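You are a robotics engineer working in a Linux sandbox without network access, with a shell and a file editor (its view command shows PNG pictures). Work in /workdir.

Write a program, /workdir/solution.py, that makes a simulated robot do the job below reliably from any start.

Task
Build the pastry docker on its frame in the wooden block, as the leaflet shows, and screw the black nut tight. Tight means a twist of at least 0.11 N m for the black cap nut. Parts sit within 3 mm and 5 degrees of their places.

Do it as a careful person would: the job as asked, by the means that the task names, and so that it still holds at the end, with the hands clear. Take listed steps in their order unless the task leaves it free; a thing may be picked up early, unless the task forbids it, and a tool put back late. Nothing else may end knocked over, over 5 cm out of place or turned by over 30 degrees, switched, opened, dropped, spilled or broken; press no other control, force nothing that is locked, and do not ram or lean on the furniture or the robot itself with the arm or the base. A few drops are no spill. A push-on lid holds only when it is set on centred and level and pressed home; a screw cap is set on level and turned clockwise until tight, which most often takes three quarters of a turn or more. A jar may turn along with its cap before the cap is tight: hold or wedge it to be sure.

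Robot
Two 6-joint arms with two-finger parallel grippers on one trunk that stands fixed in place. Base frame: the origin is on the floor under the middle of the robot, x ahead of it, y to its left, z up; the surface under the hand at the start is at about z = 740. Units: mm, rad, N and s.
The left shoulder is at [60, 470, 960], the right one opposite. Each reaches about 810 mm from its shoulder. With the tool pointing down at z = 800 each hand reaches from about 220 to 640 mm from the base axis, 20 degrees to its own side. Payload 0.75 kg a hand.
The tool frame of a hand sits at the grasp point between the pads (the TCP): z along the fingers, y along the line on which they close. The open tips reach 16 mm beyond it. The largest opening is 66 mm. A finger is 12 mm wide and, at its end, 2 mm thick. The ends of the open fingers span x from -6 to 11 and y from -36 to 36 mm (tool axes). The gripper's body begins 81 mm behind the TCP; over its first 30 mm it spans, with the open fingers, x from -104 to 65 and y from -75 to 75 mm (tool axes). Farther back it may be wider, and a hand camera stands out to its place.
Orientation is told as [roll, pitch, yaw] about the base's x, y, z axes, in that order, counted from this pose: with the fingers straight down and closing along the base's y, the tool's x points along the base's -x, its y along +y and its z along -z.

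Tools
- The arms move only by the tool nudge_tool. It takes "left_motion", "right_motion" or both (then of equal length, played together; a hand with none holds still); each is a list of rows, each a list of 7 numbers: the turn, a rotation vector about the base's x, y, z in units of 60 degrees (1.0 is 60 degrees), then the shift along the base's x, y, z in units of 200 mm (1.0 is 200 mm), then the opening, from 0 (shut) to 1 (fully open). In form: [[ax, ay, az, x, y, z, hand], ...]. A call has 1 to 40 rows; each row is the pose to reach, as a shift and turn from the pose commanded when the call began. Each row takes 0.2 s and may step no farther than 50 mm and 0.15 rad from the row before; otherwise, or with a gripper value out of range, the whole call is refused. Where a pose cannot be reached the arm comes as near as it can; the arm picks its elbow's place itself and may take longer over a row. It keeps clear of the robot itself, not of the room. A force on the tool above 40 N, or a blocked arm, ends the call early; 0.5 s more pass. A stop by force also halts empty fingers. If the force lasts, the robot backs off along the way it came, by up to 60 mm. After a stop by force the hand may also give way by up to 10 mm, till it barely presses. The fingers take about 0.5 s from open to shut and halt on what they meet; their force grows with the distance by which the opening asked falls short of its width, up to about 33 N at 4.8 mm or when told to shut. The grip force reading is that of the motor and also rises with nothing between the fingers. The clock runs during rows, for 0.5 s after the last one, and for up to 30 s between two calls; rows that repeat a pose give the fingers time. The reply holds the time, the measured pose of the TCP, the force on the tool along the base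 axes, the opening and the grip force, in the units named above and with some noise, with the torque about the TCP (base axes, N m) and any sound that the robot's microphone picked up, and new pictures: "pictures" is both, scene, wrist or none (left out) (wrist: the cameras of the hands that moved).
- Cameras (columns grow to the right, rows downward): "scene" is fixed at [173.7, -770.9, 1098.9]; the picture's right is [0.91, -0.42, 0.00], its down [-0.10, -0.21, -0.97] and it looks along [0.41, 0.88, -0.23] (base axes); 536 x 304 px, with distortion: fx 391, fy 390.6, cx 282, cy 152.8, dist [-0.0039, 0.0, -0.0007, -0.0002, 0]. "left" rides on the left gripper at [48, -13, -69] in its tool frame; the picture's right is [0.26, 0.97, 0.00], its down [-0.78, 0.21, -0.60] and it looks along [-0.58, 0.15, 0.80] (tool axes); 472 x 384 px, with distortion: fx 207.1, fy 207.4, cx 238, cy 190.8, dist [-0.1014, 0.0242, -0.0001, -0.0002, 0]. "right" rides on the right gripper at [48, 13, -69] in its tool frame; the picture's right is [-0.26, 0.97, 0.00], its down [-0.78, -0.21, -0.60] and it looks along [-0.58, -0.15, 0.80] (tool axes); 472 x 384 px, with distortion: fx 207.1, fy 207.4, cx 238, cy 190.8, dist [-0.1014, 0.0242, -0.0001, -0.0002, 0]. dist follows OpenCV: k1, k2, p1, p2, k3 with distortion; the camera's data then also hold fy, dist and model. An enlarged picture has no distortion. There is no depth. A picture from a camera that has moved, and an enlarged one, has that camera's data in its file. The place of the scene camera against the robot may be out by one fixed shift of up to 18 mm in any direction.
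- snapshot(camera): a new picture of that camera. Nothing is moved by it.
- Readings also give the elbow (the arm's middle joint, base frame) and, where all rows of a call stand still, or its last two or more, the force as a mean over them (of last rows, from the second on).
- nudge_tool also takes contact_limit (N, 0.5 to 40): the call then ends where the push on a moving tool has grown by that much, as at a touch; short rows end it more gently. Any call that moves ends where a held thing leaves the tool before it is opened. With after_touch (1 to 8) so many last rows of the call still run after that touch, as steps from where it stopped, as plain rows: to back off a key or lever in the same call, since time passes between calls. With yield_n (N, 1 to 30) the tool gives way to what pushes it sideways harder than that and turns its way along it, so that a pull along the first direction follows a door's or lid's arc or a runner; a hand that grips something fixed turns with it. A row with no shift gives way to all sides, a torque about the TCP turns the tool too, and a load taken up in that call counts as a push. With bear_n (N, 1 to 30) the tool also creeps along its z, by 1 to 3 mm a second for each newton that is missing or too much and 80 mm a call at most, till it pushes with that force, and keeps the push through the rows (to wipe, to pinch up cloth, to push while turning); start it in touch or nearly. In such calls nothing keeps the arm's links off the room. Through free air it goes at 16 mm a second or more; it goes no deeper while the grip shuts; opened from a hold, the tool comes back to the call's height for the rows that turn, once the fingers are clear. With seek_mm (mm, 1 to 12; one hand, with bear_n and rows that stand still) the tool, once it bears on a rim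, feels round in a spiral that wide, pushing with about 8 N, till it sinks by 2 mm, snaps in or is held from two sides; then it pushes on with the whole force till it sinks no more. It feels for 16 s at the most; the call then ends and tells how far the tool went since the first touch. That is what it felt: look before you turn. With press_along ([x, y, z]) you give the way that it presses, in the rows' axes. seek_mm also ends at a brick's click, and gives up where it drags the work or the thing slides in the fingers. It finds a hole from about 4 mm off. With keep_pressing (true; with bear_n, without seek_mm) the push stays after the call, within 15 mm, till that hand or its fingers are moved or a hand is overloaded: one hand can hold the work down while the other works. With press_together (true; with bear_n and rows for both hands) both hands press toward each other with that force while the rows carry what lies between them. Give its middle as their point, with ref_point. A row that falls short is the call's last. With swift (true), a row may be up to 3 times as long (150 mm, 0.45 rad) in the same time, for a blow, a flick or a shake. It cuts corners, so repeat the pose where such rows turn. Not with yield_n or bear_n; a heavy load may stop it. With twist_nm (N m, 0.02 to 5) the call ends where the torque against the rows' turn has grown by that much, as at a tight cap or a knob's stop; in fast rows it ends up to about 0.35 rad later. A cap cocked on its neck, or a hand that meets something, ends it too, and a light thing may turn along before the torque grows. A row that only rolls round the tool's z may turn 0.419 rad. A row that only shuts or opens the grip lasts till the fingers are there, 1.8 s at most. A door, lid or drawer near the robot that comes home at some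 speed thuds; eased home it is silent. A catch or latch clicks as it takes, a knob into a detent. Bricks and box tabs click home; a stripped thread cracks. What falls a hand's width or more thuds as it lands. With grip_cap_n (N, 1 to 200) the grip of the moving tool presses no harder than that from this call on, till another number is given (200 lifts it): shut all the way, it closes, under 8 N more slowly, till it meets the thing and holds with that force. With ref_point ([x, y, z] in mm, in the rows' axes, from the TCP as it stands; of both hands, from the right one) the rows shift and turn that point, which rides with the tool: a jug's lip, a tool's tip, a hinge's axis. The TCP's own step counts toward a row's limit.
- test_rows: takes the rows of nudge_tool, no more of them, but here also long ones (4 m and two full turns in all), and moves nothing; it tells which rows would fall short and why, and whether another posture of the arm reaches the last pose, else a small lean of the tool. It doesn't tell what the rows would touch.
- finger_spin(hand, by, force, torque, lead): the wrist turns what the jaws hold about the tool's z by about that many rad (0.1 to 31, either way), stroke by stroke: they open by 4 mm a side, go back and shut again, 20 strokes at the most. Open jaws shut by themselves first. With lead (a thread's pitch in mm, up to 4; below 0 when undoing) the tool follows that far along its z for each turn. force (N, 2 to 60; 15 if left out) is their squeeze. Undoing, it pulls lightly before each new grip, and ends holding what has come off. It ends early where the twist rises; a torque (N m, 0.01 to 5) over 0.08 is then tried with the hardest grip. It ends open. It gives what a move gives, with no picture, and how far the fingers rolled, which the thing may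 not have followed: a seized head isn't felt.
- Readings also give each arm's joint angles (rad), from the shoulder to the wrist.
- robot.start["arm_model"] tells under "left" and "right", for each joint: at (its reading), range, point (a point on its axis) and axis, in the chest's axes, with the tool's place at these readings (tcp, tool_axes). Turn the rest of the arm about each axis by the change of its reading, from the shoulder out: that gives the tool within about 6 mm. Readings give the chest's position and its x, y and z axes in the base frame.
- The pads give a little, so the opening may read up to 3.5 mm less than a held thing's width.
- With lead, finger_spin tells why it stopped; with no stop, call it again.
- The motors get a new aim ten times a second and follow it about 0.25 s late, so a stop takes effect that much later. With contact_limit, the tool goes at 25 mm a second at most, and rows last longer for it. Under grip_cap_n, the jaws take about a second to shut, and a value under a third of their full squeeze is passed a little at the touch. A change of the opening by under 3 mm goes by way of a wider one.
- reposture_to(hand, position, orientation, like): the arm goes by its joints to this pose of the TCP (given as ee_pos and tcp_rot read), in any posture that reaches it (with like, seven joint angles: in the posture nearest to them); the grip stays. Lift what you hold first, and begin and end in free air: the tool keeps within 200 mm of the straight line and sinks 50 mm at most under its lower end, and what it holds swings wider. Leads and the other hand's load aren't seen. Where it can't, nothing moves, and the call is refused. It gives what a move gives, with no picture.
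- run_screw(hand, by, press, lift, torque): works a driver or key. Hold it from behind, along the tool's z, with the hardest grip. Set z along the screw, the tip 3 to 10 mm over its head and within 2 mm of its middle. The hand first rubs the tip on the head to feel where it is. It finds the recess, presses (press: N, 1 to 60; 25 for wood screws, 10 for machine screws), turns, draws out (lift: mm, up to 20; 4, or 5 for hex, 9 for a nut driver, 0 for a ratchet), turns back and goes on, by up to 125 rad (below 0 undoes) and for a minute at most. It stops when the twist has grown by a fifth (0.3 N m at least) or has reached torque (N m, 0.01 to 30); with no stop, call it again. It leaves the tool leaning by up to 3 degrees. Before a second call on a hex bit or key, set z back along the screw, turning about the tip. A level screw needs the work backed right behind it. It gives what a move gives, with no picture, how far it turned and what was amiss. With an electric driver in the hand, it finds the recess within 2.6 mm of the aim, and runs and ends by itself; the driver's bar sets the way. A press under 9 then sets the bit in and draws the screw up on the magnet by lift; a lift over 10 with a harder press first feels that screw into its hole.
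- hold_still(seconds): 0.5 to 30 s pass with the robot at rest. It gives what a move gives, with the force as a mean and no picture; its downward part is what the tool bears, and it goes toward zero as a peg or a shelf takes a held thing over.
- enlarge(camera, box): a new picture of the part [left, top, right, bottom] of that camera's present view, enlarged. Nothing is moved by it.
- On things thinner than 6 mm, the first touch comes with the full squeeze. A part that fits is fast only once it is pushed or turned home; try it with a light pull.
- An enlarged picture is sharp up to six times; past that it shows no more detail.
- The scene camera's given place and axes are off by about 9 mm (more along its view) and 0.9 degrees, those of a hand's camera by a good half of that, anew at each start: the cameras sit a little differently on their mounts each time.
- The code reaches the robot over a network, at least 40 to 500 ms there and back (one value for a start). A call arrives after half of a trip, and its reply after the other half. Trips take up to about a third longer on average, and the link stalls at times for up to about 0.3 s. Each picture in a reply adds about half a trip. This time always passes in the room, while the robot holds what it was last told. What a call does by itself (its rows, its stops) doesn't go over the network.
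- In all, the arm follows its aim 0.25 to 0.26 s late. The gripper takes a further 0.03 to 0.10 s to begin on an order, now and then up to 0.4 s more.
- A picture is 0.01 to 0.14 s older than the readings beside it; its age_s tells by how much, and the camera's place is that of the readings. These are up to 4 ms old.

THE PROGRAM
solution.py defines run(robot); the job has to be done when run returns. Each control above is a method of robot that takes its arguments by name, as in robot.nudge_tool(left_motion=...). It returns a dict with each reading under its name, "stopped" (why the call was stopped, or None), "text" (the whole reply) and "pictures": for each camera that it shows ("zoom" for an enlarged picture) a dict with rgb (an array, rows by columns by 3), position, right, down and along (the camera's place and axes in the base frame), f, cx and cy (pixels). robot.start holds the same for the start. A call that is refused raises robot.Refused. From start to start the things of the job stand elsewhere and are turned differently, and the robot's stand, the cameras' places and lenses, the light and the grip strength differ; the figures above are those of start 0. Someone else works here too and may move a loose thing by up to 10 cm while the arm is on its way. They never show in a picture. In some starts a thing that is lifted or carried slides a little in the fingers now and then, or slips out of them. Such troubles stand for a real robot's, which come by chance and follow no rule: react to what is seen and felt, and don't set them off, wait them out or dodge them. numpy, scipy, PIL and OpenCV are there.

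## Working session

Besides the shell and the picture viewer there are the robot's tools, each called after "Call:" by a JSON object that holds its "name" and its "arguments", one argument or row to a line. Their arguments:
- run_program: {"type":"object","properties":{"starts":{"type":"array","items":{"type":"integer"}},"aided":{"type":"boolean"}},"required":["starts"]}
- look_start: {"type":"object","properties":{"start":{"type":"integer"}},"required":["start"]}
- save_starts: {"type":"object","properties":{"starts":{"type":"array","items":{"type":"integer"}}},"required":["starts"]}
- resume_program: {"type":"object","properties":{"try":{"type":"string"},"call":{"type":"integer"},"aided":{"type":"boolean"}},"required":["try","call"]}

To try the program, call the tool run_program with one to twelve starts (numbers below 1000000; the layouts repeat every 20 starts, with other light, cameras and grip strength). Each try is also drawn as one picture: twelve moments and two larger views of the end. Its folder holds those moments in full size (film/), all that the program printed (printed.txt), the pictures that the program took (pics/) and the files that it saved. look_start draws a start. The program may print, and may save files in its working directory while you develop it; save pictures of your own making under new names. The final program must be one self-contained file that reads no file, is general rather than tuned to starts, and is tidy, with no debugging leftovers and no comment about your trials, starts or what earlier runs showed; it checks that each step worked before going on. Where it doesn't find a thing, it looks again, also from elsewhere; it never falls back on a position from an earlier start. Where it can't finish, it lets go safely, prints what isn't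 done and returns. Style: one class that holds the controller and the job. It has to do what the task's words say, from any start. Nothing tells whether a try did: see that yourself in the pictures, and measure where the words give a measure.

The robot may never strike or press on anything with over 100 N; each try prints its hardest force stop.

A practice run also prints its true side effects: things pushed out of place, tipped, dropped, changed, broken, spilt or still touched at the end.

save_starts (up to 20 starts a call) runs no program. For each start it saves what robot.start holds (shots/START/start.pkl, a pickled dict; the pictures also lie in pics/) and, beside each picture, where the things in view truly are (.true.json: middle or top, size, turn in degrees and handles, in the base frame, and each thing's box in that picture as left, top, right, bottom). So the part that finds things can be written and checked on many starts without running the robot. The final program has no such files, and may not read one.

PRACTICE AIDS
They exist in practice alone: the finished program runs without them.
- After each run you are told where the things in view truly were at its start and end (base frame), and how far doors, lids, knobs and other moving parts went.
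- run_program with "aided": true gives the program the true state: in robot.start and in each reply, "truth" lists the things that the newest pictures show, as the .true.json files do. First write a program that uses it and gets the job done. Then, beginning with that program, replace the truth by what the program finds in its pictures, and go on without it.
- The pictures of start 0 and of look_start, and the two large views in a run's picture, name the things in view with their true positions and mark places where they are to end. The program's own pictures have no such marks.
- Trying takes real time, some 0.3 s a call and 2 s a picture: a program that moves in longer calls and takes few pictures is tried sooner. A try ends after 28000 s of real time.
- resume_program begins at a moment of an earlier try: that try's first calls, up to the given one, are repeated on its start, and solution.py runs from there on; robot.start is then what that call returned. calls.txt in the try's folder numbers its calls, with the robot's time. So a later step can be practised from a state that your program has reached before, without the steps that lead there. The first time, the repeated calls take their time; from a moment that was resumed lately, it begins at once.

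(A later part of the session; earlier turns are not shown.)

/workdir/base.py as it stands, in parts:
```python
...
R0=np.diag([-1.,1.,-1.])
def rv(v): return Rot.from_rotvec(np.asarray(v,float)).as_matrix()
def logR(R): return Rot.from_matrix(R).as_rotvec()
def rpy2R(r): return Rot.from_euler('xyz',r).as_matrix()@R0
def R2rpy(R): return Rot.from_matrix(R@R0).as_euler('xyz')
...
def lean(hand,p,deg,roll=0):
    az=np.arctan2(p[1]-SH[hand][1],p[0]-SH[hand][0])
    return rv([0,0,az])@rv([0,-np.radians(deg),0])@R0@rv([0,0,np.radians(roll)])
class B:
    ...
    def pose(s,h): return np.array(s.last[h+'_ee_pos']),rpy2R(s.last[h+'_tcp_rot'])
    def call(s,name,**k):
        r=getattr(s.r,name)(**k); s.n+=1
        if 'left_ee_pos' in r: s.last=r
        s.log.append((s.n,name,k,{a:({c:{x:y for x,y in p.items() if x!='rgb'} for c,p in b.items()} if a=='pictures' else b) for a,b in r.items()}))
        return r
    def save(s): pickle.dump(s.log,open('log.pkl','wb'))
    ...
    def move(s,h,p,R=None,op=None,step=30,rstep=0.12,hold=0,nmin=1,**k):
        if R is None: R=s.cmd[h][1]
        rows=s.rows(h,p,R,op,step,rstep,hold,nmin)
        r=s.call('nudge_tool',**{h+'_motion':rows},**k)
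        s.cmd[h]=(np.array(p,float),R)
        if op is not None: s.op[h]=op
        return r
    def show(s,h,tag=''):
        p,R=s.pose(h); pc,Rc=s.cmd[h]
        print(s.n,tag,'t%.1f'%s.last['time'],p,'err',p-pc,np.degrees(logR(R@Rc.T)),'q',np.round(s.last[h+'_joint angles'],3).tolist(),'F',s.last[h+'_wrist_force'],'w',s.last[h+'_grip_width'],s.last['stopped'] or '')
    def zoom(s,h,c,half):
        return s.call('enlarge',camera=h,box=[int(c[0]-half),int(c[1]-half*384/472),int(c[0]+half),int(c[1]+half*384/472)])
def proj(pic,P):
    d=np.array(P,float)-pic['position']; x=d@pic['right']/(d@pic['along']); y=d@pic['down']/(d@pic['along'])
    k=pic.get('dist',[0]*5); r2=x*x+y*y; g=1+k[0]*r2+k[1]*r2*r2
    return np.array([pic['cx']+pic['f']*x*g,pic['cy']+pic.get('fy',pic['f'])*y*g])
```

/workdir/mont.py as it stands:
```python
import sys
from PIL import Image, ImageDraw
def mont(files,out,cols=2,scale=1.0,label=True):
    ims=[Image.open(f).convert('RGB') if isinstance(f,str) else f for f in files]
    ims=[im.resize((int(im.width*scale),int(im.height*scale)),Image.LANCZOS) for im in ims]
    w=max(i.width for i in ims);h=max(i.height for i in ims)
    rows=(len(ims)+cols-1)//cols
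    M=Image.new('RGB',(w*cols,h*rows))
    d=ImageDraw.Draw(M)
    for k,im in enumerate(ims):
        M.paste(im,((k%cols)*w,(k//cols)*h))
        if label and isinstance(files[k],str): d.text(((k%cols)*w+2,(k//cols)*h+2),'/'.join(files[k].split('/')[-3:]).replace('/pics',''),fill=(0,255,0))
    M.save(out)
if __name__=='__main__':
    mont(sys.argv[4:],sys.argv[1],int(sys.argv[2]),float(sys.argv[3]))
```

```bash
cd /workdir; head -n 75 runs/003_start0/printed.txt | cut -c1-330; ls runs/003_start0 runs/003_start0/pics | grep -v json
```

```text
0 left hand would fall short: row 1 (row 1: the arm is stretched; short by 50.0 mm and 0.14 rad; no clear posture reaches the last pose from here; it does with the tool turned by [-0.332, -0.401, 0.017] rad about the base axes)
8 left hand would fall short: row 1 (row 1: joint 2 at its end (1 is at the shoulder); short by 5.0 mm and 0.017 rad; no clear posture reaches the last pose from here; it does with the tool turned by [-0.175, -0.192, 0.0] rad about the base axes)
10 every row is in reach
15 every row is in reach
20 every row is in reach
30 right hand would fall short: row 1 (row 1: the arm is stretched; short by 28.0 mm and 0.07 rad; no clear posture reaches the last pose from here; it does with the tool turned by [0.401, -0.349, 0.0] rad about the base axes)
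35 every row is in reach
40 every row is in reach
45 every row is in reach
1  t4.9 [532.6  67.1 940.9] err [-3.4  2.6 -4.1] [-0.04  1.49 -0.24] q [0.698, 0.712, 0.0, 0.941, 0.023, 1.072, -0.014] F [-3.0, 3.2, -0.4] w 66.0 
time: 4.9
left_ee_pos: [532.6, 67.1, 940.9]
left_tcp_rot: [-0.019, -0.417, -0.702]
left_wrist_force: [-3.0, 3.2, -0.4]
left_torque: [0.0, 0.05, 0.03]
left_grip_width: 66.0
left_finger_force: 0.0
left_joint angles: [0.698, 0.712, 0.0, 0.941, 0.023, 1.072, -0.014]
left_elbow: [244.6, 312.6, 1148.3]
right_ee_pos: [307.4, -175.2, 1057.2]
right_tcp_rot: [-0.016, 0.012, 0.004]
right_wrist_force: [0.1, -0.3, -0.3]
right_torque: [0.02, 0.0, 0.01]
right_grip_width: 66.1
right_finger_force: 0.1
right_joint angles: [0.873, 0.099, 0.0, 1.457, 0.0, 1.606, 0.867]
right_elbow: [119.6, -403.7, 1253.0]
left joints allow a turn about the tool's z of: [2.967, -2.967]
chest position: [-0.1, -0.1, 960.0]
chest axes: [[1.0, 0.0, 0.0], [0.0, 1.0, 0.0], [0.0, 0.0, 1.0]]
2  t6.3 [534.9  65.  906.6] err [-1.1  0.5  1.6] [-0.78  0.76 -0.36] q [0.7, 0.735, 0.0, 1.021, 0.028, 0.953, -0.021] F [0.6, -1.4, 0.8] w 66.0 
5 [1, 0, 0] t8.4 [534.6  65.2 902.8] err [-3.4  0.7 -2.2] [-0.56  1.03 -0.36] q [0.698, 0.74, 0.0, 1.023, 0.028, 0.951, -0.021] F [-2.4, 1.7, -0.2] w 66.0 
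6 [1, 0, 0] t9.4 [535.6  64.8 901.3] err [-4.4  0.3 -3.7] [-0.37  1.25 -0.47] q [0.698, 0.749, 0.0, 1.011, 0.03, 0.96, -0.024] F [-4.4, 2.8, -0.3] w 66.0 
7 [1, 0, 0] t10.4 [537.1  65.4 901.4] err [-4.9  0.9 -3.6] [-0.37  1.25 -0.47] q [0.695, 0.752, 0.0, 1.004, 0.031, 0.963, -0.028] F [-4.1, 2.5, -0.4] w 66.0 
8 [1, 0, 0] t11.3 [539.   65.1 901.3] err [-5.   0.6 -3.7] [-0.37  1.25 -0.47] q [0.693, 0.759, 0.0, 0.99, 0.031, 0.969, -0.03] F [-3.4, 2.5, 0.3] w 66.0 
9 [1, 0, 0] t12.4 [541.3  64.8 900.7] err [-4.7  0.3 -4.3] [-0.3   1.33 -0.47] q [0.691, 0.77, 0.0, 0.972, 0.033, 0.977, -0.031] F [-3.7, 2.3, 0.0] w 66.0 
10 [1, 0, 0] t13.3 [542.7  64.1 901. ] err [-5.3 -0.4 -4. ] [-0.37  1.25 -0.47] q [0.689, 0.777, 0.0, 0.96, 0.033, 0.983, -0.033] F [-3.9, 3.1, 0.3] w 66.0 
11 [-1, 0, 0] t14.3 [543.1  63.9 900.7] err [-2.9 -0.6 -4.3] [-0.37  1.25 -0.47] q [0.689, 0.778, 0.0, 0.956, 0.033, 0.983, -0.033] F [-0.6, -0.3, 1.6] w 66.0 
12 [-1, 0, 0] t15.4 [541.9  65.3 896.1] err [-2.1  0.8 -8.9] [-0.19  1.47 -0.47] q [0.689, 0.778, 0.0, 0.97, 0.033, 0.976, -0.033] F [1.8, -2.1, 0.2] w 66.0 
13 [-1, 0, 0] t16.4 [540.4  66.4 892.6] err [ -1.6   1.9 -12.4] [-0.01  1.68 -0.46] q [0.689, 0.777, 0.0, 0.983, 0.033, 0.969, -0.033] F [4.2, -2.1, 0.0] w 66.0 
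14 [-1, 0, 0] t17.4 [539.3  67.7 888.6] err [ -0.7   3.2 -16.4] [ 0.22  1.95 -0.46] q [0.689, 0.777, 0.0, 0.997, 0.033, 0.963, -0.035] F [4.6, -3.9, -0.4] w 66.0 
15 [-1, 0, 0] t18.4 [538.1  69.1 887.3] err [  0.1   4.6 -17.7] [ 0.41  2.01 -0.41] q [0.689, 0.771, 0.0, 1.009, 0.031, 0.956, -0.033] F [4.6, -3.8, -0.5] w 66.0 
16 [-1, 0, 0] t19.4 [536.1  68.5 887.5] err [  0.1   4.  -17.5] [ 0.37  1.97 -0.41] q [0.693, 0.766, 0.0, 1.019, 0.03, 0.951, -0.03] F [4.4, -3.1, -0.3] w 66.0 
17 [0, 1, 0] t20.5 [535.   68.8 888.3] err [ -1.    2.3 -16.7] [ 0.37  1.97 -0.41] q [0.693, 0.761, 0.0, 1.028, 0.03, 0.949, -0.028] F [5.0, -3.9, 0.0] w 66.0 
18 [0, 1, 0] t21.5 [533.9  69.8 887.6] err [ -2.1   1.3 -17.4] [ 0.41  2.01 -0.41] q [0.693, 0.754, 0.0, 1.04, 0.03, 0.942, -0.028] F [5.2, -3.6, -0.2] w 66.0 
19 [0, 1, 0] t22.5 [532.4  70.2 888.2] err [ -3.6  -0.3 -16.8] [ 0.25  1.99 -0.46] q [0.693, 0.749, 0.0, 1.049, 0.031, 0.939, -0.03] F [3.2, -4.5, -1.0] w 66.0 
20 [0, 1, 0] t23.4 [531.8  71.8 887.8] err [ -4.2  -0.7 -17.2] [ 0.25  1.99 -0.46] q [0.693, 0.742, 0.0, 1.061, 0.033, 0.932, -0.033] F [5.3, -3.0, -0.9] w 66.0 
21 [0, 1, 0] t24.5 [531.5  73.7 887.9] err [ -4.5  -0.8 -17.1] [ 0.21  2.1  -0.5 ] q [0.689, 0.737, 0.0, 1.072, 0.035, 0.929, -0.037] F [3.2, -3.4, -1.3] w 66.0 
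22 [0, 1, 0] t25.5 [531.2  75.4 888.2] err [ -4.8  -1.1 -16.8] [ 0.21  2.1  -0.5 ] q [0.688, 0.731, 0.0, 1.082, 0.037, 0.923, -0.04] F [3.8, -3.2, -0.9] w 66.0 
23 [0, -1, 0] t26.4 [531.3  76.1 888.4] err [ -4.7   1.6 -16.6] [ 0.25  2.15 -0.5 ] q [0.686, 0.73, 0.0, 1.084, 0.038, 0.923, -0.042] F [0.3, -0.1, -0.6] w 66.0 
24 [0, -1, 0] t27.4 [531.8  75.9 890.2] err [ -4.2   3.4 -14.8] [ 0.17  2.06 -0.51] q [0.686, 0.73, 0.0, 1.079, 0.037, 0.929, -0.042] F [-1.4, 1.5, -1.1] w 66.0 
25 [0, -1, 0] t28.4 [533.4  75.2 893.3] err [ -2.6   4.7 -11.7] [ 0.07  1.77 -0.58] q [0.686, 0.73, 0.0, 1.068, 0.035, 0.934, -0.04] F [-1.5, 2.0, -1.6] w 66.0 
26 [0, -1, 0] t29.4 [534.6  74.3 896.5] err [-1.4  5.8 -8.5] [-0.04  1.49 -0.42] q [0.686, 0.73, 0.0, 1.059, 0.035, 0.937, -0.038] F [-1.7, 1.8, -1.1] w 66.0 
27 [0, -1, 0] t30.4 [535.2  71.3 901.1] err [-0.8  4.8 -3.9] [-0.3   1.18 -0.42] q [0.689, 0.73, 0.0, 1.044, 0.031, 0.944, -0.033] F [-3.2, 3.0, 0.8] w 66.0 
28 [0, -1, 0] t31.4 [535.2  69.9 901.1] err [-0.8  5.4 -3.9] [-0.3   1.18 -0.42] q [0.691, 0.735, 0.0, 1.037, 0.03, 0.948, -0.031] F [-3.0, 3.5, 0.0] w 66.0 
29 [0, 0, 1] t32.3 [534.8  69.9 901.2] err [-1.2  5.4 -5.8] [-0.15  1.35 -0.42] q [0.693, 0.735, 0.0, 1.035, 0.03, 0.951, -0.03] F [-2.8, 2.1, -0.3] w 66.0 
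30 [0, 0, 1] t33.3 [535.4  69.3 903.2] err [-0.6  4.8 -5.8] [-0.22  1.27 -0.42] q [0.693, 0.735, 0.0, 1.026, 0.03, 0.958, -0.03] F [-1.9, 1.8, 0.2] w 66.0 
31 [0, 0, 1] t34.3 [535.   69.6 904.1] err [-1.   5.1 -6.9] [-0.15  1.35 -0.42] q [0.693, 0.737, 0.0, 1.023, 0.03, 0.965, -0.028] F [-3.2, 1.7, -0.3] w 66.0 
32 [0, 0, 1] t35.3 [534.5  69.9 904. ] err [-1.5  5.4 -9. ] [-0.04  1.49 -0.42] q [0.693, 0.737, 0.0, 1.021, 0.03, 0.969, -0.028] F [-2.4, 2.7, -0.9] w 66.0 
33 [0, 0, 1] t36.3 [535.   69.4 906. ] err [-1.   4.9 -9. ] [ 0.04  1.57 -0.42] q [0.693, 0.737, 0.0, 1.014, 0.03, 0.976, -0.028] F [-2.5, 1.4, -0.7] w 66.0 
34 [0, 0, 1] t37.4 [534.4  69.5 906.6] err [ -1.6   5.  -10.4] [ 0.07  1.62 -0.42] q [0.693, 0.737, 0.0, 1.012, 0.03, 0.981, -0.028] F [-2.6, 1.8, 0.5] w 66.0 
35 [0, 0, -1] t38.3 [535.2  69.  907.6] err [-0.8  4.5 -7.4] [-0.04  1.49 -0.42] q [0.693, 0.737, 0.0, 1.009, 0.03, 0.981, -0.028] F [-1.2, 1.3, -0.6] w 66.0 
36 [0, 0, -1] t39.4 [535.8  68.2 908. ] err [-0.2  3.7 -5. ] [-0.22  1.27 -0.42] q [0.693, 0.737, 0.0, 1.009, 0.03, 0.976, -0.028] F [-0.2, -0.5, 0.1] w 66.0 
37 [0, 0, -1] t40.4 [536.6  67.6 908.5] err [ 0.6  3.1 -2.5] [-0.44  1.   -0.42] q [0.693, 0.737, 0.0, 1.009, 0.03, 0.97, -0.028] F [0.5, 0.0, 1.3] w 66.0 
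38 [0, 0, -1] t41.4 [536.7  67.2 907.5] err [ 0.7  2.7 -1.5] [-0.55  0.87 -0.42] q [0.693, 0.737, 0.0, 1.012, 0.03, 0.962, -0.028] F [1.1, -1.3, 1.0] w 66.0 
39 [0, 0, -1] t42.5 [537.   66.9 907.1] err [1.  2.4 0.1] [-0.63  0.79 -0.42] q [0.695, 0.737, 0.0, 1.016, 0.03, 0.956, -0.028] F [1.4, -0.6, 1.7] w 66.0 
40 [0, 0, -1] t43.6 [536.8  67.  905.6] err [0.8 2.5 0.6] [-0.63  0.79 -0.42] q [0.695, 0.737, 0.0, 1.019, 0.03, 0.953, -0.028] F [-0.7, -0.2, 1.4] w 66.0 
41  t45.6 [504.7 215.5 896.4] err [-2.3 -0.5 -7.6] [-0.21  1.85 -0.57] q [0.51, 0.379, 0.0, 1.667, 0.038, 0.688, -0.038] F [2.8, -1.9, -0.3] w 66.0 
42  t46.9 [504.7 216.5 819.3] err [-2.3  0.5  5.3] [-0.82  0.55 -0.25] q [0.51, 0.508, 0.0, 1.759, 0.049, 0.44, -0.047] F [0.3, -0.1, 0.4] w 66.0 
44  t48.7 [504.3 217.  794.3] err [-2.7  1.   5.3] [-0.85  0.5  -0.25] q [0.51, 0.56, 0.0, 1.772, 0.054, 0.374, -0.054] F [0.6, 0.4, -0.1] w 66.0 
runs/003_start0:
calls.txt
film
film.png
log.pkl
pics
printed.txt
solution.py

runs/003_start0/pics:
000_left.png
000_right.png
000_scene.png
010_left.png
010_scene.png
011_left.png
011_scene.png
012_zoom.png
013_zoom.png
058_left.png
058_scene.png
059_zoom.png
060_left.png
060_scene.png
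061_zoom.png
062_zoom.png
```

```bash
cd /workdir; P=runs/003_start0/pics; python mont.py v/a.png 3 1.2 $P/011_scene.png $P/011_left.png $P/012_zoom.png $P/013_zoom.png $P/058_left.png $P/059_zoom.png $P/060_left.png $P/061_zoom.png $P/062_zoom.png
```

```text
(no output)
```

View /workdir/v/a.png

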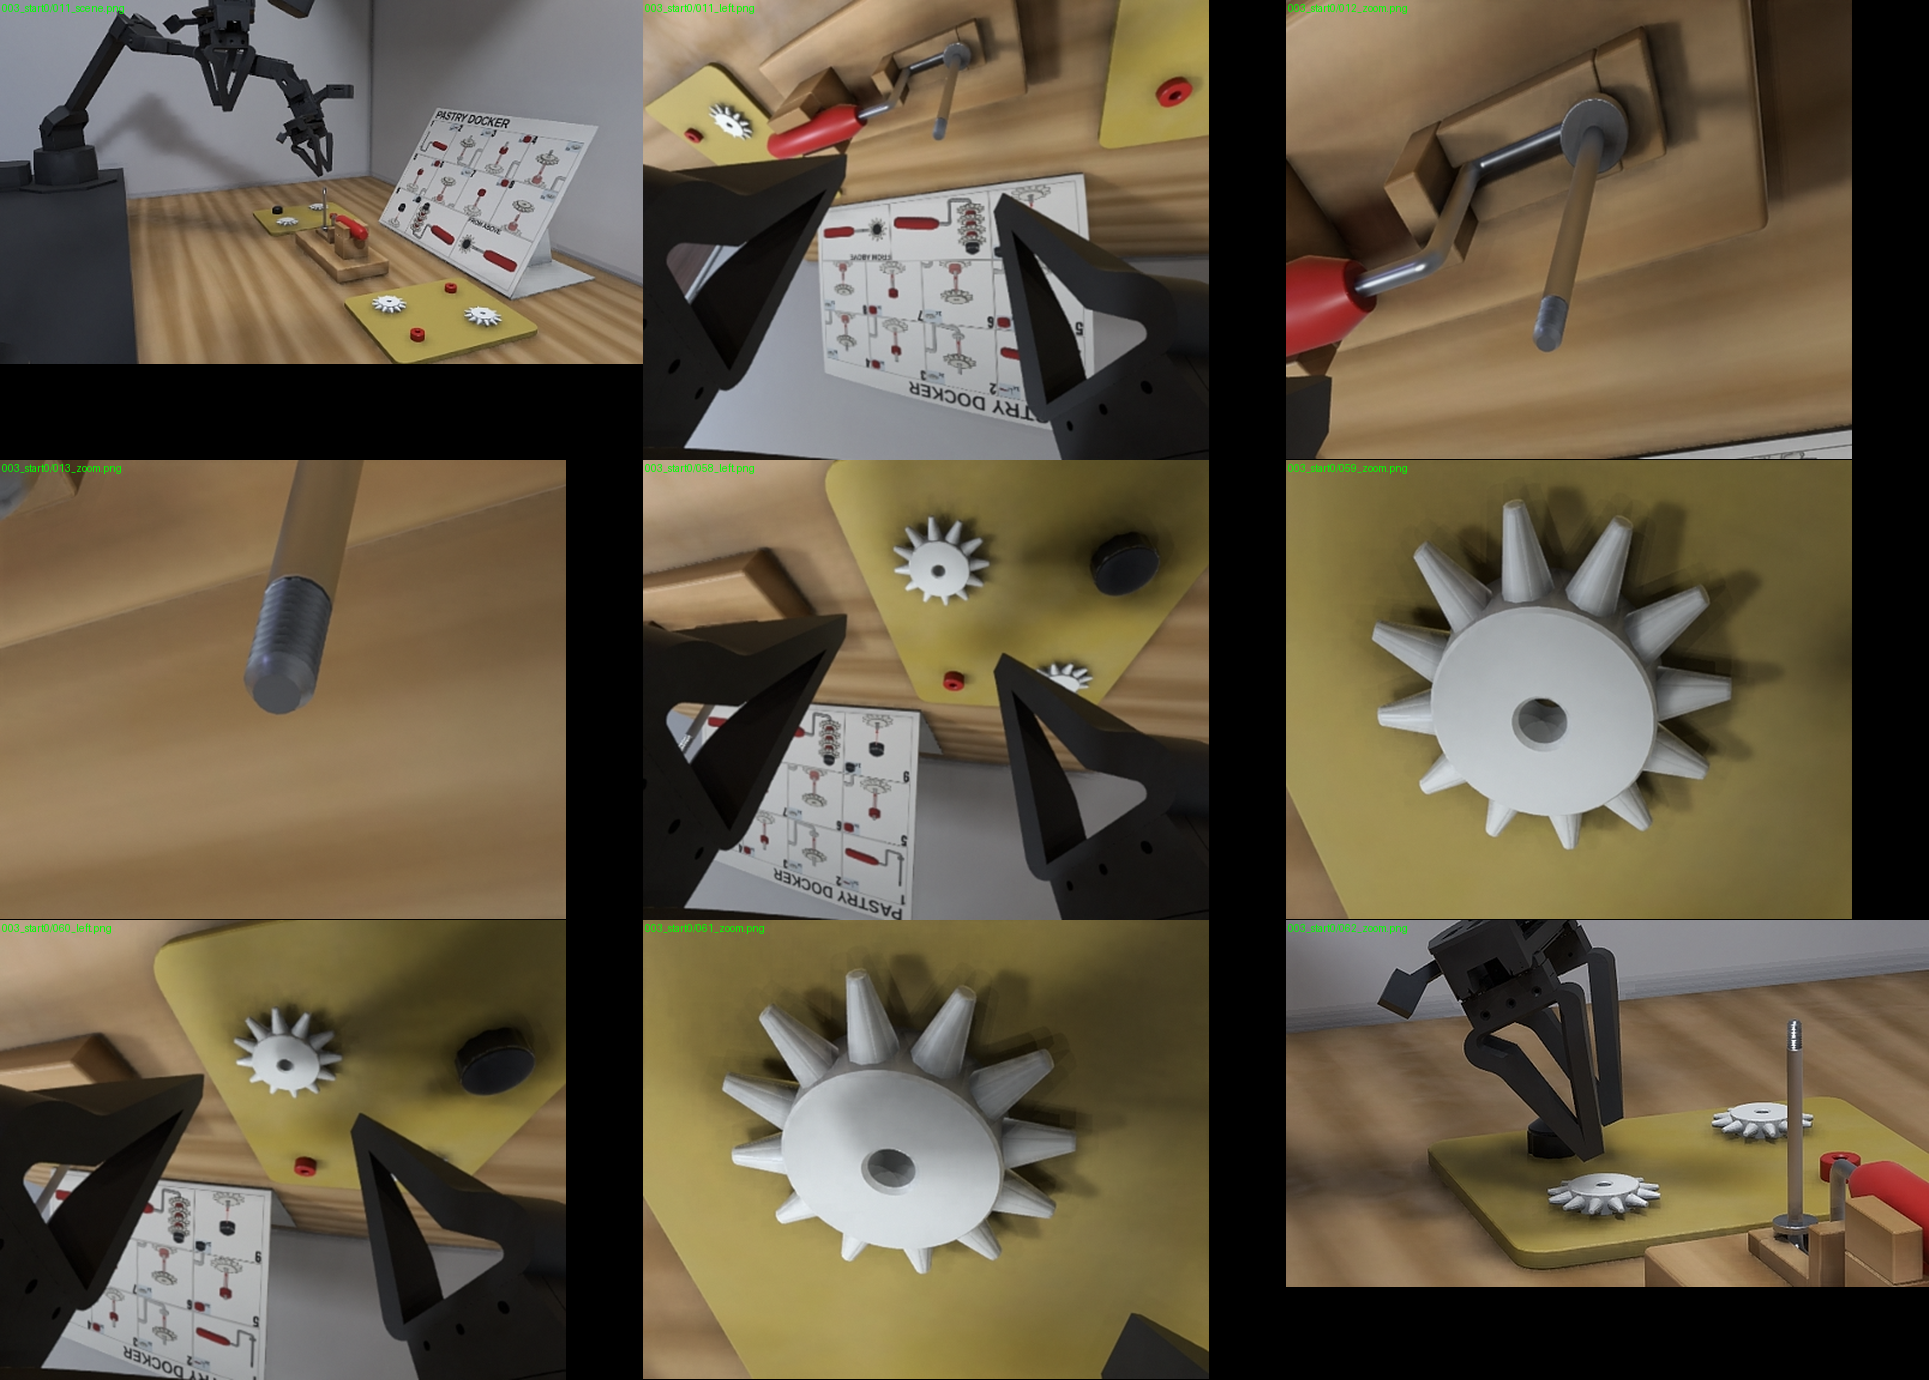

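```bash
cd /workdir; cat > kin.py <<'EOF'
class Kin:
    """Screw model of one arm."""
    J=[0,1,3,4,5,6]
    def __init__(s,start,hand):
        m=start['arm_model'][hand]; c=np.array(start['chest position']); c=np.round(c)
        s.q0=np.array(m['at'])[s.J]; s.pt=np.array(m['point'])[s.J]+c
        s.ax=np.array(m['axis'])[s.J]; s.ax/=np.linalg.norm(s.ax,axis=1)[:,None]
        s.rng=np.array(m['range'])[s.J]
        s.p0=np.array(m['tcp'])+c; s.R0=Rot.from_matrix(np.array(m['tool_axes']).T).as_matrix()
    def fk(s,q,jac=False):
        R=np.eye(3); t=np.zeros(3); A=[];P=[]
        for a,p,d in zip(s.ax,s.pt,q-s.q0):
            A.append(R@a); P.append(R@p+t)
            r=rv(a*d); t=t+R@(p-r@p); R=R@r
        pos=R@s.p0+t; R=R@s.R0
        if not jac: return pos,R
        A=np.array(A)
        return pos,R,np.vstack([np.cross(A,pos-np.array(P)).T,A.T])
    def ik(s,p,R,q):
        q=np.array(q,float); W=np.array([1,1,1,200,200,200.])
        for _ in range(60):
            pp,RR,J=s.fk(q,True); e=np.r_[p-pp,logR(R@RR.T)]*W
            if np.linalg.norm(e)<1e-3: break
            J=J*W[:,None]; d=np.linalg.solve(J.T@J+1.0*np.eye(6),J.T@e)
            q+=d*min(1,0.3/np.abs(d).max())
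        return q
EOF
cat > an1.py <<'EOF'
exec(open('base.py').read()); exec(open('kin.py').read())
st=pickle.load(open('shots/0/start.pkl','rb')); K=Kin(st,'left')
log=pickle.load(open('runs/003_start0/log.pkl','rb'))
p=np.array(st['left_ee_pos']);R=rpy2R(st['left_tcp_rot'])
import sys
for p,R in [(p,R),(p+np.array([0,0,0]),R0)]:
  print()
  for n,name,k,r in log:
    if name!='nudge_tool': continue
    row=np.array(k['left_motion'][-1]); p=p+row[3:6]*200; R=rv(row[:3]*np.pi/3)@R
    q=np.array(r['left_joint angles'])[K.J]
    pm=np.array(r['left_ee_pos']); Rm=rpy2R(r['left_tcp_rot'])
    qc=K.ik(p,R,q); qm=K.ik(pm,Rm,q)
    print(n,np.round((qc-q)*1000),np.round((qm-q)*1000,1), np.round(np.degrees(q),2))
  break
EOF
python an1.py
```

```text
1 [  8.   3. -14. -23.  -8.  13.] [ 1.4  0.7 -1.1 -0.1  1.  -0. ] [39.99 40.79 53.92  1.32 61.42 -0.8 ]
2 [  6.   4.  -3. -28.  -4.  20.] [-1.2 -1.   0.6  0.  -0.9  0.1] [40.11 42.11 58.5   1.6  54.6  -1.2 ]
5 [  5.   6. -18. -27.   4.  17.] [ 0.8 -0.  -1.1 -0.   0.9  0.2] [39.99 42.4  58.61  1.6  54.49 -1.2 ]
6 [  3.   4. -18. -27.   1.  17.] [-0.1  0.4 -2.7 -0.8  1.2  0.1] [39.99 42.91 57.93  1.72 55.   -1.38]
7 [  3.   8. -24. -27.   4.  19.] [ 0.3  0.7 -2.2 -0.5  1.4  1. ] [39.82 43.09 57.52  1.78 55.18 -1.6 ]
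8 [  3.   8. -23. -26.   3.  18.] [ 0.5  1.2 -1.7  0.3  1.4  1.1] [39.71 43.49 56.72  1.78 55.52 -1.72]
9 [  3.   4. -18. -27.   2.  16.] [ 0.2  1.2 -2.5 -0.9  3.3 -0.2] [39.59 44.12 55.69  1.89 55.98 -1.78]
10 [  2.   4. -20. -26.   2.  15.] [ 1.6 -0.5 -0.7 -0.6  0.3  1.1] [39.48 44.52 55.    1.89 56.32 -1.89]
11 [  5.  -4.  -2. -27.  -4.  18.] [ 1.4  0.8  0.1 -0.5  1.2  0.9] [39.48 44.58 54.77  1.89 56.32 -1.89]
12 [  7. -11.  -3. -28.  -4.  21.] [ 0.9 -0.1  1.8 -0.1 -1.6 -0.1] [39.48 44.58 55.58  1.89 55.92 -1.89]
13 [  9. -17.  -3. -29.  -2.  24.] [ 1.1 -0.7  2.4 -0.1 -1.6 -0.1] [39.48 44.52 56.32  1.89 55.52 -1.89]
14 [ 12. -24.  -4. -30.  -2.  28.] [ 0.6 -0.2 -0.7  0.1 -1.   1.1] [39.48 44.52 57.12  1.89 55.18 -2.01]
15 [ 14. -25.  -4. -30.  -1.  29.] [ 0.7  1.1 -0.4 -0.3  1.3  0.5] [39.48 44.18 57.81  1.78 54.77 -1.89]
16 [ 13. -27.  -1. -30.  -2.  29.] [-0.1  0.1  0.3 -0.7  0.5  1.1] [39.71 43.89 58.38  1.72 54.49 -1.72]
17 [ 10. -27.  -0. -28.  -4.  24.] [ 0.8 -0.1 -1.6 -1.1  0.7  0.1] [39.71 43.6  58.9   1.72 54.37 -1.6 ]
18 [  7. -26.  -2. -27.  -2.  20.] [ 0.7  1.9 -2.2 -1.   2.3 -0.2] [39.71 43.2  59.59  1.72 53.97 -1.6 ]
19 [  4. -26.  -1. -26.  -4.  19.] [ 1.1 -1.1  2.   0.5 -1.9  0.6] [39.71 42.91 60.1   1.78 53.8  -1.72]
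20 [  1. -25.  -3. -27.  -1.  18.] [-0.5  0.1  2.1 -0.6 -1.2  1.5] [39.71 42.51 60.79  1.89 53.4  -1.89]
21 [  2. -25.  -4. -27.  -2.  19.] [ 0.4 -0.2  0.4  1.5 -0.9  0.1] [39.48 42.23 61.42  2.01 53.23 -2.12]
22 [  0. -24.  -5. -28.  -1.  18.] [-0.6  0.  -0.1  0.6  1.4  0.4] [39.42 41.88 61.99  2.12 52.88 -2.29]
23 [  5. -18. -16. -30.   4.  24.] [ 0.2  0.  -1.2  0.1  2.5  1.1] [39.3  41.83 62.11  2.18 52.88 -2.41]
24 [  8. -13. -21. -31.   2.  27.] [-0.1 -1.   0.1  1.2 -0.7  0.8] [39.3  41.83 61.82  2.12 53.23 -2.41]
25 [ 11.  -7. -20. -30.   1.  29.] [-0.6 -0.5  0.8  1.9 -1.  -2.5] [39.3  41.83 61.19  2.01 53.51 -2.29]
26 [ 14.  -2. -21. -32.   3.  30.] [ 0.3 -0.8  0.8 -2.   0.2  0.6] [39.3  41.83 60.68  2.01 53.69 -2.18]
27 [ 14.   4. -16. -29.   1.  29.] [0.9 0.2 0.3 0.2 0.6 0.2] [39.48 41.83 59.82  1.78 54.09 -1.89]
28 [ 15.   4. -19. -30.   1.  30.] [ 0.9 -1.   0.3  0.1 -0.3  0.7] [39.59 42.11 59.42  1.72 54.32 -1.78]
29 [ 13.   3. -21. -30.   4.  29.] [-0.6  0.4 -1.8 -0.3  3.3  0.6] [39.71 42.11 59.3   1.72 54.49 -1.72]
30 [ 13.   1. -16. -30.   2.  29.] [-0.5  0.9  0.  -0.5  1.   0.9] [39.71 42.11 58.79  1.72 54.89 -1.72]
31 [ 13.  -2. -17. -30.   1.  27.] [-0.4 -2.5  2.1 -0.6 -1.6 -0.9] [39.71 42.23 58.61  1.72 55.29 -1.6 ]
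32 [ 13.  -4. -19. -30.   2.  27.] [-0.2 -2.8  4.1 -0.8 -2.3 -0.5] [39.71 42.23 58.5   1.72 55.52 -1.6 ]
33 [ 13.  -5. -16. -30.   1.  27.] [-0.1  0.1 -1.6 -1.1  2.4  0. ] [39.71 42.23 58.1   1.72 55.92 -1.6 ]
34 [ 13.  -7. -18. -30.   1.  27.] [ 0.5 -1.9  1.8 -1.5 -1.   0.8] [39.71 42.23 57.98  1.72 56.21 -1.6 ]
35 [ 13.  -5. -11. -30.  -4.  27.] [ 0.2 -0.8  0.2 -1.3 -0.5  0.5] [39.71 42.23 57.81  1.72 56.21 -1.6 ]
36 [ 13.  -4.  -7. -30.  -5.  27.] [ 0.6 -0.5 -0.3 -1.4 -0.3  0.8] [39.71 42.23 57.81  1.72 55.92 -1.6 ]
37 [ 13.  -2.  -3. -30.  -4.  27.] [ 0.5 -0.9  0.5 -1.1 -0.6  0.4] [39.71 42.23 57.81  1.72 55.58 -1.6 ]
38 [ 13.  -1.  -2. -30.  -2.  27.] [ 0.9 -0.9  1.6 -1.1  0.2  0.7] [39.71 42.23 57.98  1.72 55.12 -1.6 ]
39 [ 11.   1.  -2. -30.  -1.  27.] [-1.  -0.2 -1.8 -1.1  2.9  0.7] [39.82 42.23 58.21  1.72 54.77 -1.6 ]
40 [ 11.   2.  -1. -30.  -4.  27.] [-0.9  0.1 -0.2 -1.   1.   0.6] [39.82 42.23 58.38  1.72 54.6  -1.6 ]
41 [  7. -18.   8. -38. -18.  37.] [ 0.4 -0.8  0.9  0.  -1.1  0.9] [29.22 21.72 95.51  2.18 39.42 -2.18]
42 [  7.  16.  -5. -49. -12.  46.] [ 0.1 -0.2  1.9 -1.4 -0.7  0.6] [ 29.22  29.11 100.78   2.81  25.21  -2.69]
44 [  7.  19. -12. -54.  -7.  53.] [-0.4  0.6  0.1  2.   0.3 -2. ] [ 29.22  32.09 101.53   3.09  21.43  -3.09]
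```

```bash
cd /workdir; cat > e2.py <<'EOF'
def aim(hand,campos,target,up=(0,0,1),flip=False):
    sg=1 if hand=='right' else -1
    C=np.array([[-0.26*sg,0.97,0],[-0.78,-0.21*sg,-0.6],[-0.58,-0.15*sg,0.8]]).T
    C=Rot.from_matrix(C).as_matrix()
    a=np.array(target,float)-campos; a/=np.linalg.norm(a)
    d=np.array(up,float); d=d-a*(a@d); d/=np.linalg.norm(d)
    W=np.array([np.cross(d,a),d,a]).T
    R=W@C.T
    return np.array(campos)-R@np.array([48,13*sg,-69]),R
def run(robot):
    b=B(robot); h='left'
    for hh in ('left','right'): b.cmd[hh]=(b.cmd[hh][0],R0)
    P=np.array([400,100,880.])
    b.move(h,P,R0); b.show(h)
    for op in (1.0,0.6,0.3,0.0):
        r=b.move(h,P,op=op,hold=4,pictures='wrist'); b.show(h)
        b.zoom(h,(236,160),100)
    p,R=aim('right',np.array([400,-90,930.]),P+[0,0,20])
    r=b.move('right',p,R,pictures='wrist'); b.show('right')
    b.zoom('right',proj(r['pictures']['right'],P+[0,0,20]),70)
    b.move(h,P,op=1,hold=4)
    b.zoom('right',proj(r['pictures']['right'],P+[0,0,20]),70)
    b.move(h,P,rv([0,0,-np.pi/2])@R0,op=0.3)
    b.zoom('right',proj(r['pictures']['right'],P+[0,0,20]),70)
    b.call('snapshot',camera='right')
    b.call('snapshot',camera='scene')
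    b.save()
EOF
cat base.py e2.py > solution.py
python - <<'EOF'
import pickle,numpy as np
from PIL import Image
from mont import mont
ims=[]
for c in ('left','right'):
    A=np.mean([(pickle.load(open(f'shots/{s}/start.pkl','rb'))['pictures'][c]['rgb'].max(2)<55) for s in range(20)],0)
    ims.append(Image.fromarray((A*255).astype('uint8')).convert('RGB'))
for s in (2,5,8,15): ims.append(Image.fromarray(pickle.load(open(f'shots/{s}/start.pkl','rb'))['pictures']['left']['rgb']))
mont(ims,'v/b.png',3,1)
EOF
```

```text
(no output)
```

Call:
{"name": "run_program", "arguments": {
  "starts": [0],
  "aided": true
}}

```text
start 0: the program ran to its end; ended at 24 s after 17 calls; force stops 0; side effects: none; picture: runs/004_start0/film.png
truly, at the start (base frame, mm): spiked wheel middle [507.0, 216.0, 754.0], turned -91.0 degrees; red spacer middle [632.0, -216.0, 754.0], turned -93.0 degrees; spiked wheel middle [517.0, -220.0, 754.0], turned -81.0 degrees; red spacer middle [620.0, 209.0, 754.0], turned -91.0 degrees; spiked wheel middle [617.0, 296.0, 754.0], turned -71.0 degrees; red spacer middle [507.0, -308.0, 754.0], turned -93.0 degrees; spiked wheel middle [618.0, -305.0, 754.0], turned -86.0 degrees; black cap nut middle [512.0, 304.0, 757.0], turned -91.0 degrees; docker frame middle [536.0, -13.0, 817.0], turned -90.0 degrees; wooden assembly block middle [536.0, 0.0, 783.0], turned -90.0 degrees; yellow cutting board middle [566.0, 255.0, 744.0], turned -91.0 degrees; yellow cutting board middle [570.0, -263.0, 744.0], turned -93.0 degrees
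truly, at the end (base frame, mm): spiked wheel middle [507.0, 216.0, 754.0], turned -91.0 degrees; red spacer middle [632.0, -216.0, 754.0], turned -93.0 degrees; spiked wheel middle [517.0, -220.0, 754.0], turned -81.0 degrees; red spacer middle [620.0, 209.0, 754.0], turned -91.0 degrees; spiked wheel middle [617.0, 296.0, 754.0], turned -71.0 degrees; red spacer middle [507.0, -308.0, 754.0], turned -93.0 degrees; spiked wheel middle [618.0, -305.0, 754.0], turned -86.0 degrees; black cap nut middle [512.0, 304.0, 757.0], turned -91.0 degrees; docker frame middle [536.0, -13.0, 817.0], turned -90.0 degrees; wooden assembly block middle [536.0, 0.0, 783.0], turned -90.0 degrees; yellow cutting board middle [566.0, 255.0, 744.0], turned -91.0 degrees; yellow cutting board middle [570.0, -263.0, 744.0], turned -93.0 degrees; docker leaflet middle [804.0, -58.0, 873.0], turned -90.0 degrees
1  t1.9 [395.2 102.3 881.2] err [-4.8  2.3  1.2] [ 1.09  1.03 -0.3 ] q [0.831, 0.597, 0.0, 1.293, 0.0, 1.279, 0.826] F [-2.1, 2.6, 0.0] w 66.0 
2  t3.7 [395.7 101.9 880.9] err [-4.3  1.9  0.9] [ 0.98  0.86 -0.29] q [0.831, 0.599, 0.0, 1.292, 0.0, 1.276, 0.826] F [-2.6, 2.7, 0.5] w 66.0 
4  t6.3 [396.7 101.6 880.6] err [-3.3  1.6  0.6] [ 0.92  0.69 -0.29] q [0.831, 0.599, 0.0, 1.29, 0.0, 1.274, 0.826] F [-2.3, 2.1, 0.8] w 40.0 
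6  t8.8 [396.5 102.1 880.7] err [-3.5  2.1  0.7] [ 0.98  0.91 -0.29] q [0.831, 0.599, 0.0, 1.29, 0.0, 1.278, 0.824] F [-1.8, 3.0, 0.6] w 20.1 
8  t11.4 [397.1 102.1 880.2] err [-2.9  2.1  0.2] [ 0.98  0.8  -0.29] q [0.829, 0.602, 0.0, 1.288, -0.002, 1.276, 0.824] F [-2.5, 2.6, -0.5] w 0.0 
10  t16.1 [394.6  -9.6 911.1] err [-5.75 -3.38 -4.27] [-1.33  0.91  0.35] q [0.766, 0.515, 0.0, 1.52, 0.843, 0.733, -1.604] F [-2.9, -3.4, 0.4] w 66.1
```

View /workdir/v/b.png

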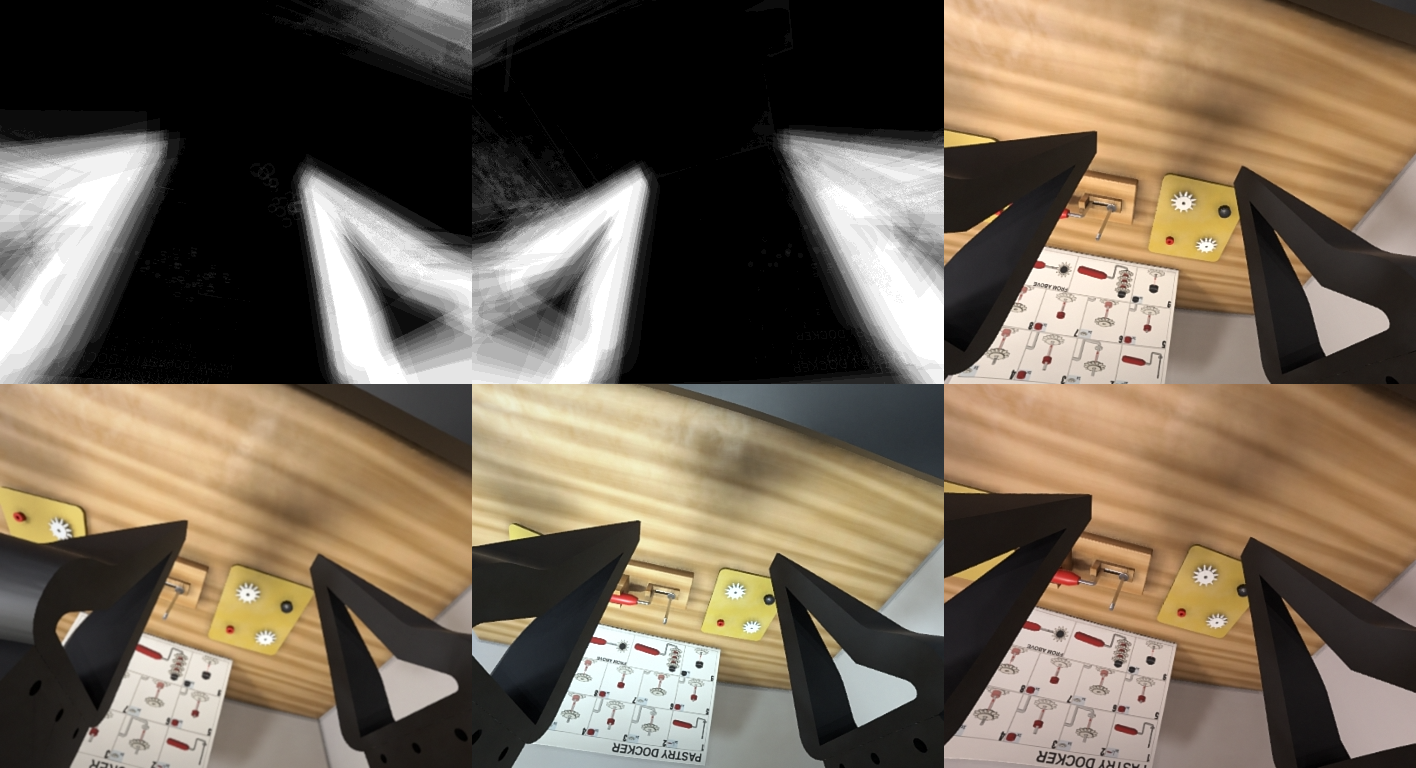

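```bash
cd /workdir; P=runs/004_start0/pics; ls $P | grep png | tr '\n' ' '; python mont.py v/a.png 4 1.0 $(ls $P/*zoom.png) $(ls $P/*right.png | tail -1)
```

```text
000_left.png 000_right.png 000_scene.png 002_left.png 003_zoom.png 004_left.png 006_zoom.png 007_left.png 008_zoom.png 009_left.png 010_zoom.png 012_right.png 013_zoom.png 016_zoom.png 018_zoom.png 019_right.png 020_scene.png 
```

View /workdir/v/a.png

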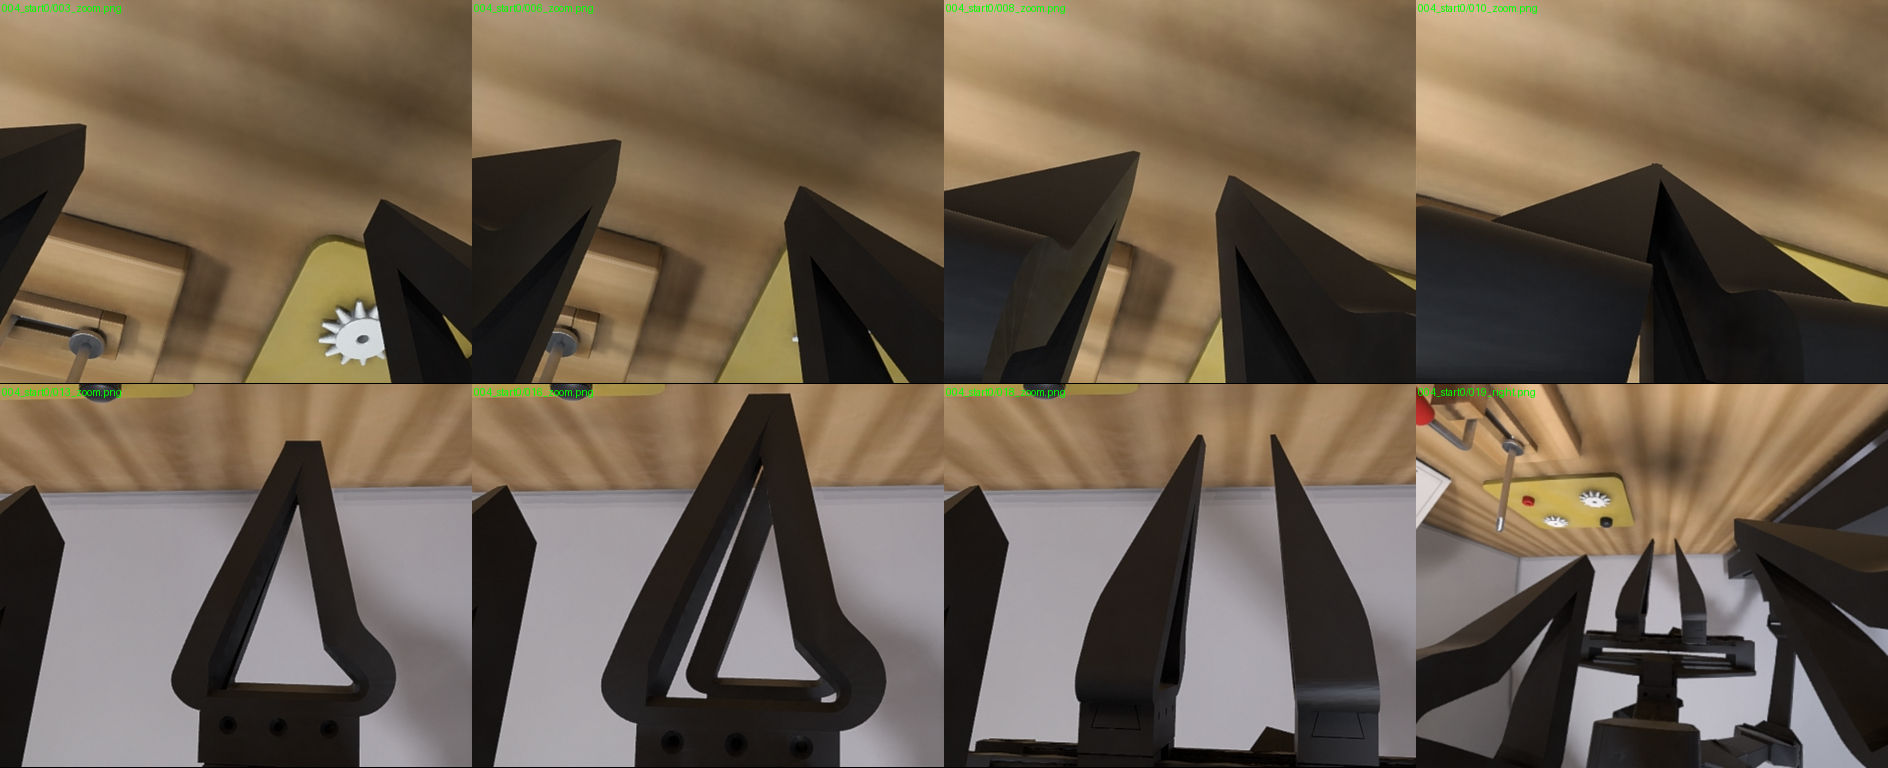

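```bash
cd /workdir; cat >> base.py <<'EOF'
def aim(hand,campos,target,up=(0,0,1)):
    sg=1 if hand=='right' else -1
    C=np.array([[-0.26*sg,0.97,0],[-0.78,-0.21*sg,-0.6],[-0.58,-0.15*sg,0.8]]).T
    C=Rot.from_matrix(C).as_matrix()
    a=np.array(target,float)-campos; a/=np.linalg.norm(a)
    d=np.array(up,float); d=d-a*(a@d); d/=np.linalg.norm(d)
    W=np.array([np.cross(d,a),d,a]).T
    R=W@C.T
    return np.array(campos)-R@np.array([48,13*sg,-69]),R
EOF
cat > e3.py <<'EOF'
def run(robot):
    b=B(robot); h='left'; K=Kin(robot.start,h)
    def q(): return np.array(b.last[h+'_joint angles'])[K.J]
    def rep(tag):
        qc=K.ik(*b.cmd[h],q()); print(b.n,tag,np.round((qc-q())*1000),np.round(q(),3).tolist(),np.round(b.pose(h)[0]-b.cmd[h][0],1)); return qc
    ax=np.array([536,64.5,865.])
    P=ax+[0,0,120]; R=lean(h,ax,18)
    r=b.call('reposture_to',hand=h,position=list(P),orientation=list(R2rpy(R))); b.cmd[h]=(P,R); rep('repost')
    for tgt in (ax+[0,0,60],np.array([510,250,830.])):
        R=lean(h,tgt,18)
        b.move(h,tgt+[0,0,40],R); rep('mv')
        b.move(h,tgt,R); qc=rep('mv')
        for sg in (np.array([1,1,1,1,1,1]),np.array([1,-1,1,-1,1,-1])):
          for d in (1,-1,1):
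            for a in ((25,4,4) if d==1 else (45,4,4)):
                qc=qc+sg*d*a/1000*np.array([.6,1,.7,.5,.5,.5])
                b.move(h,*K.fk(qc)); rep(str(sg*d*a))
        b.call('hold_still',seconds=3); rep('hold')
    b.save()
EOF
cat base.py kin.py e3.py > solution.py
```

```text
(no output)
```

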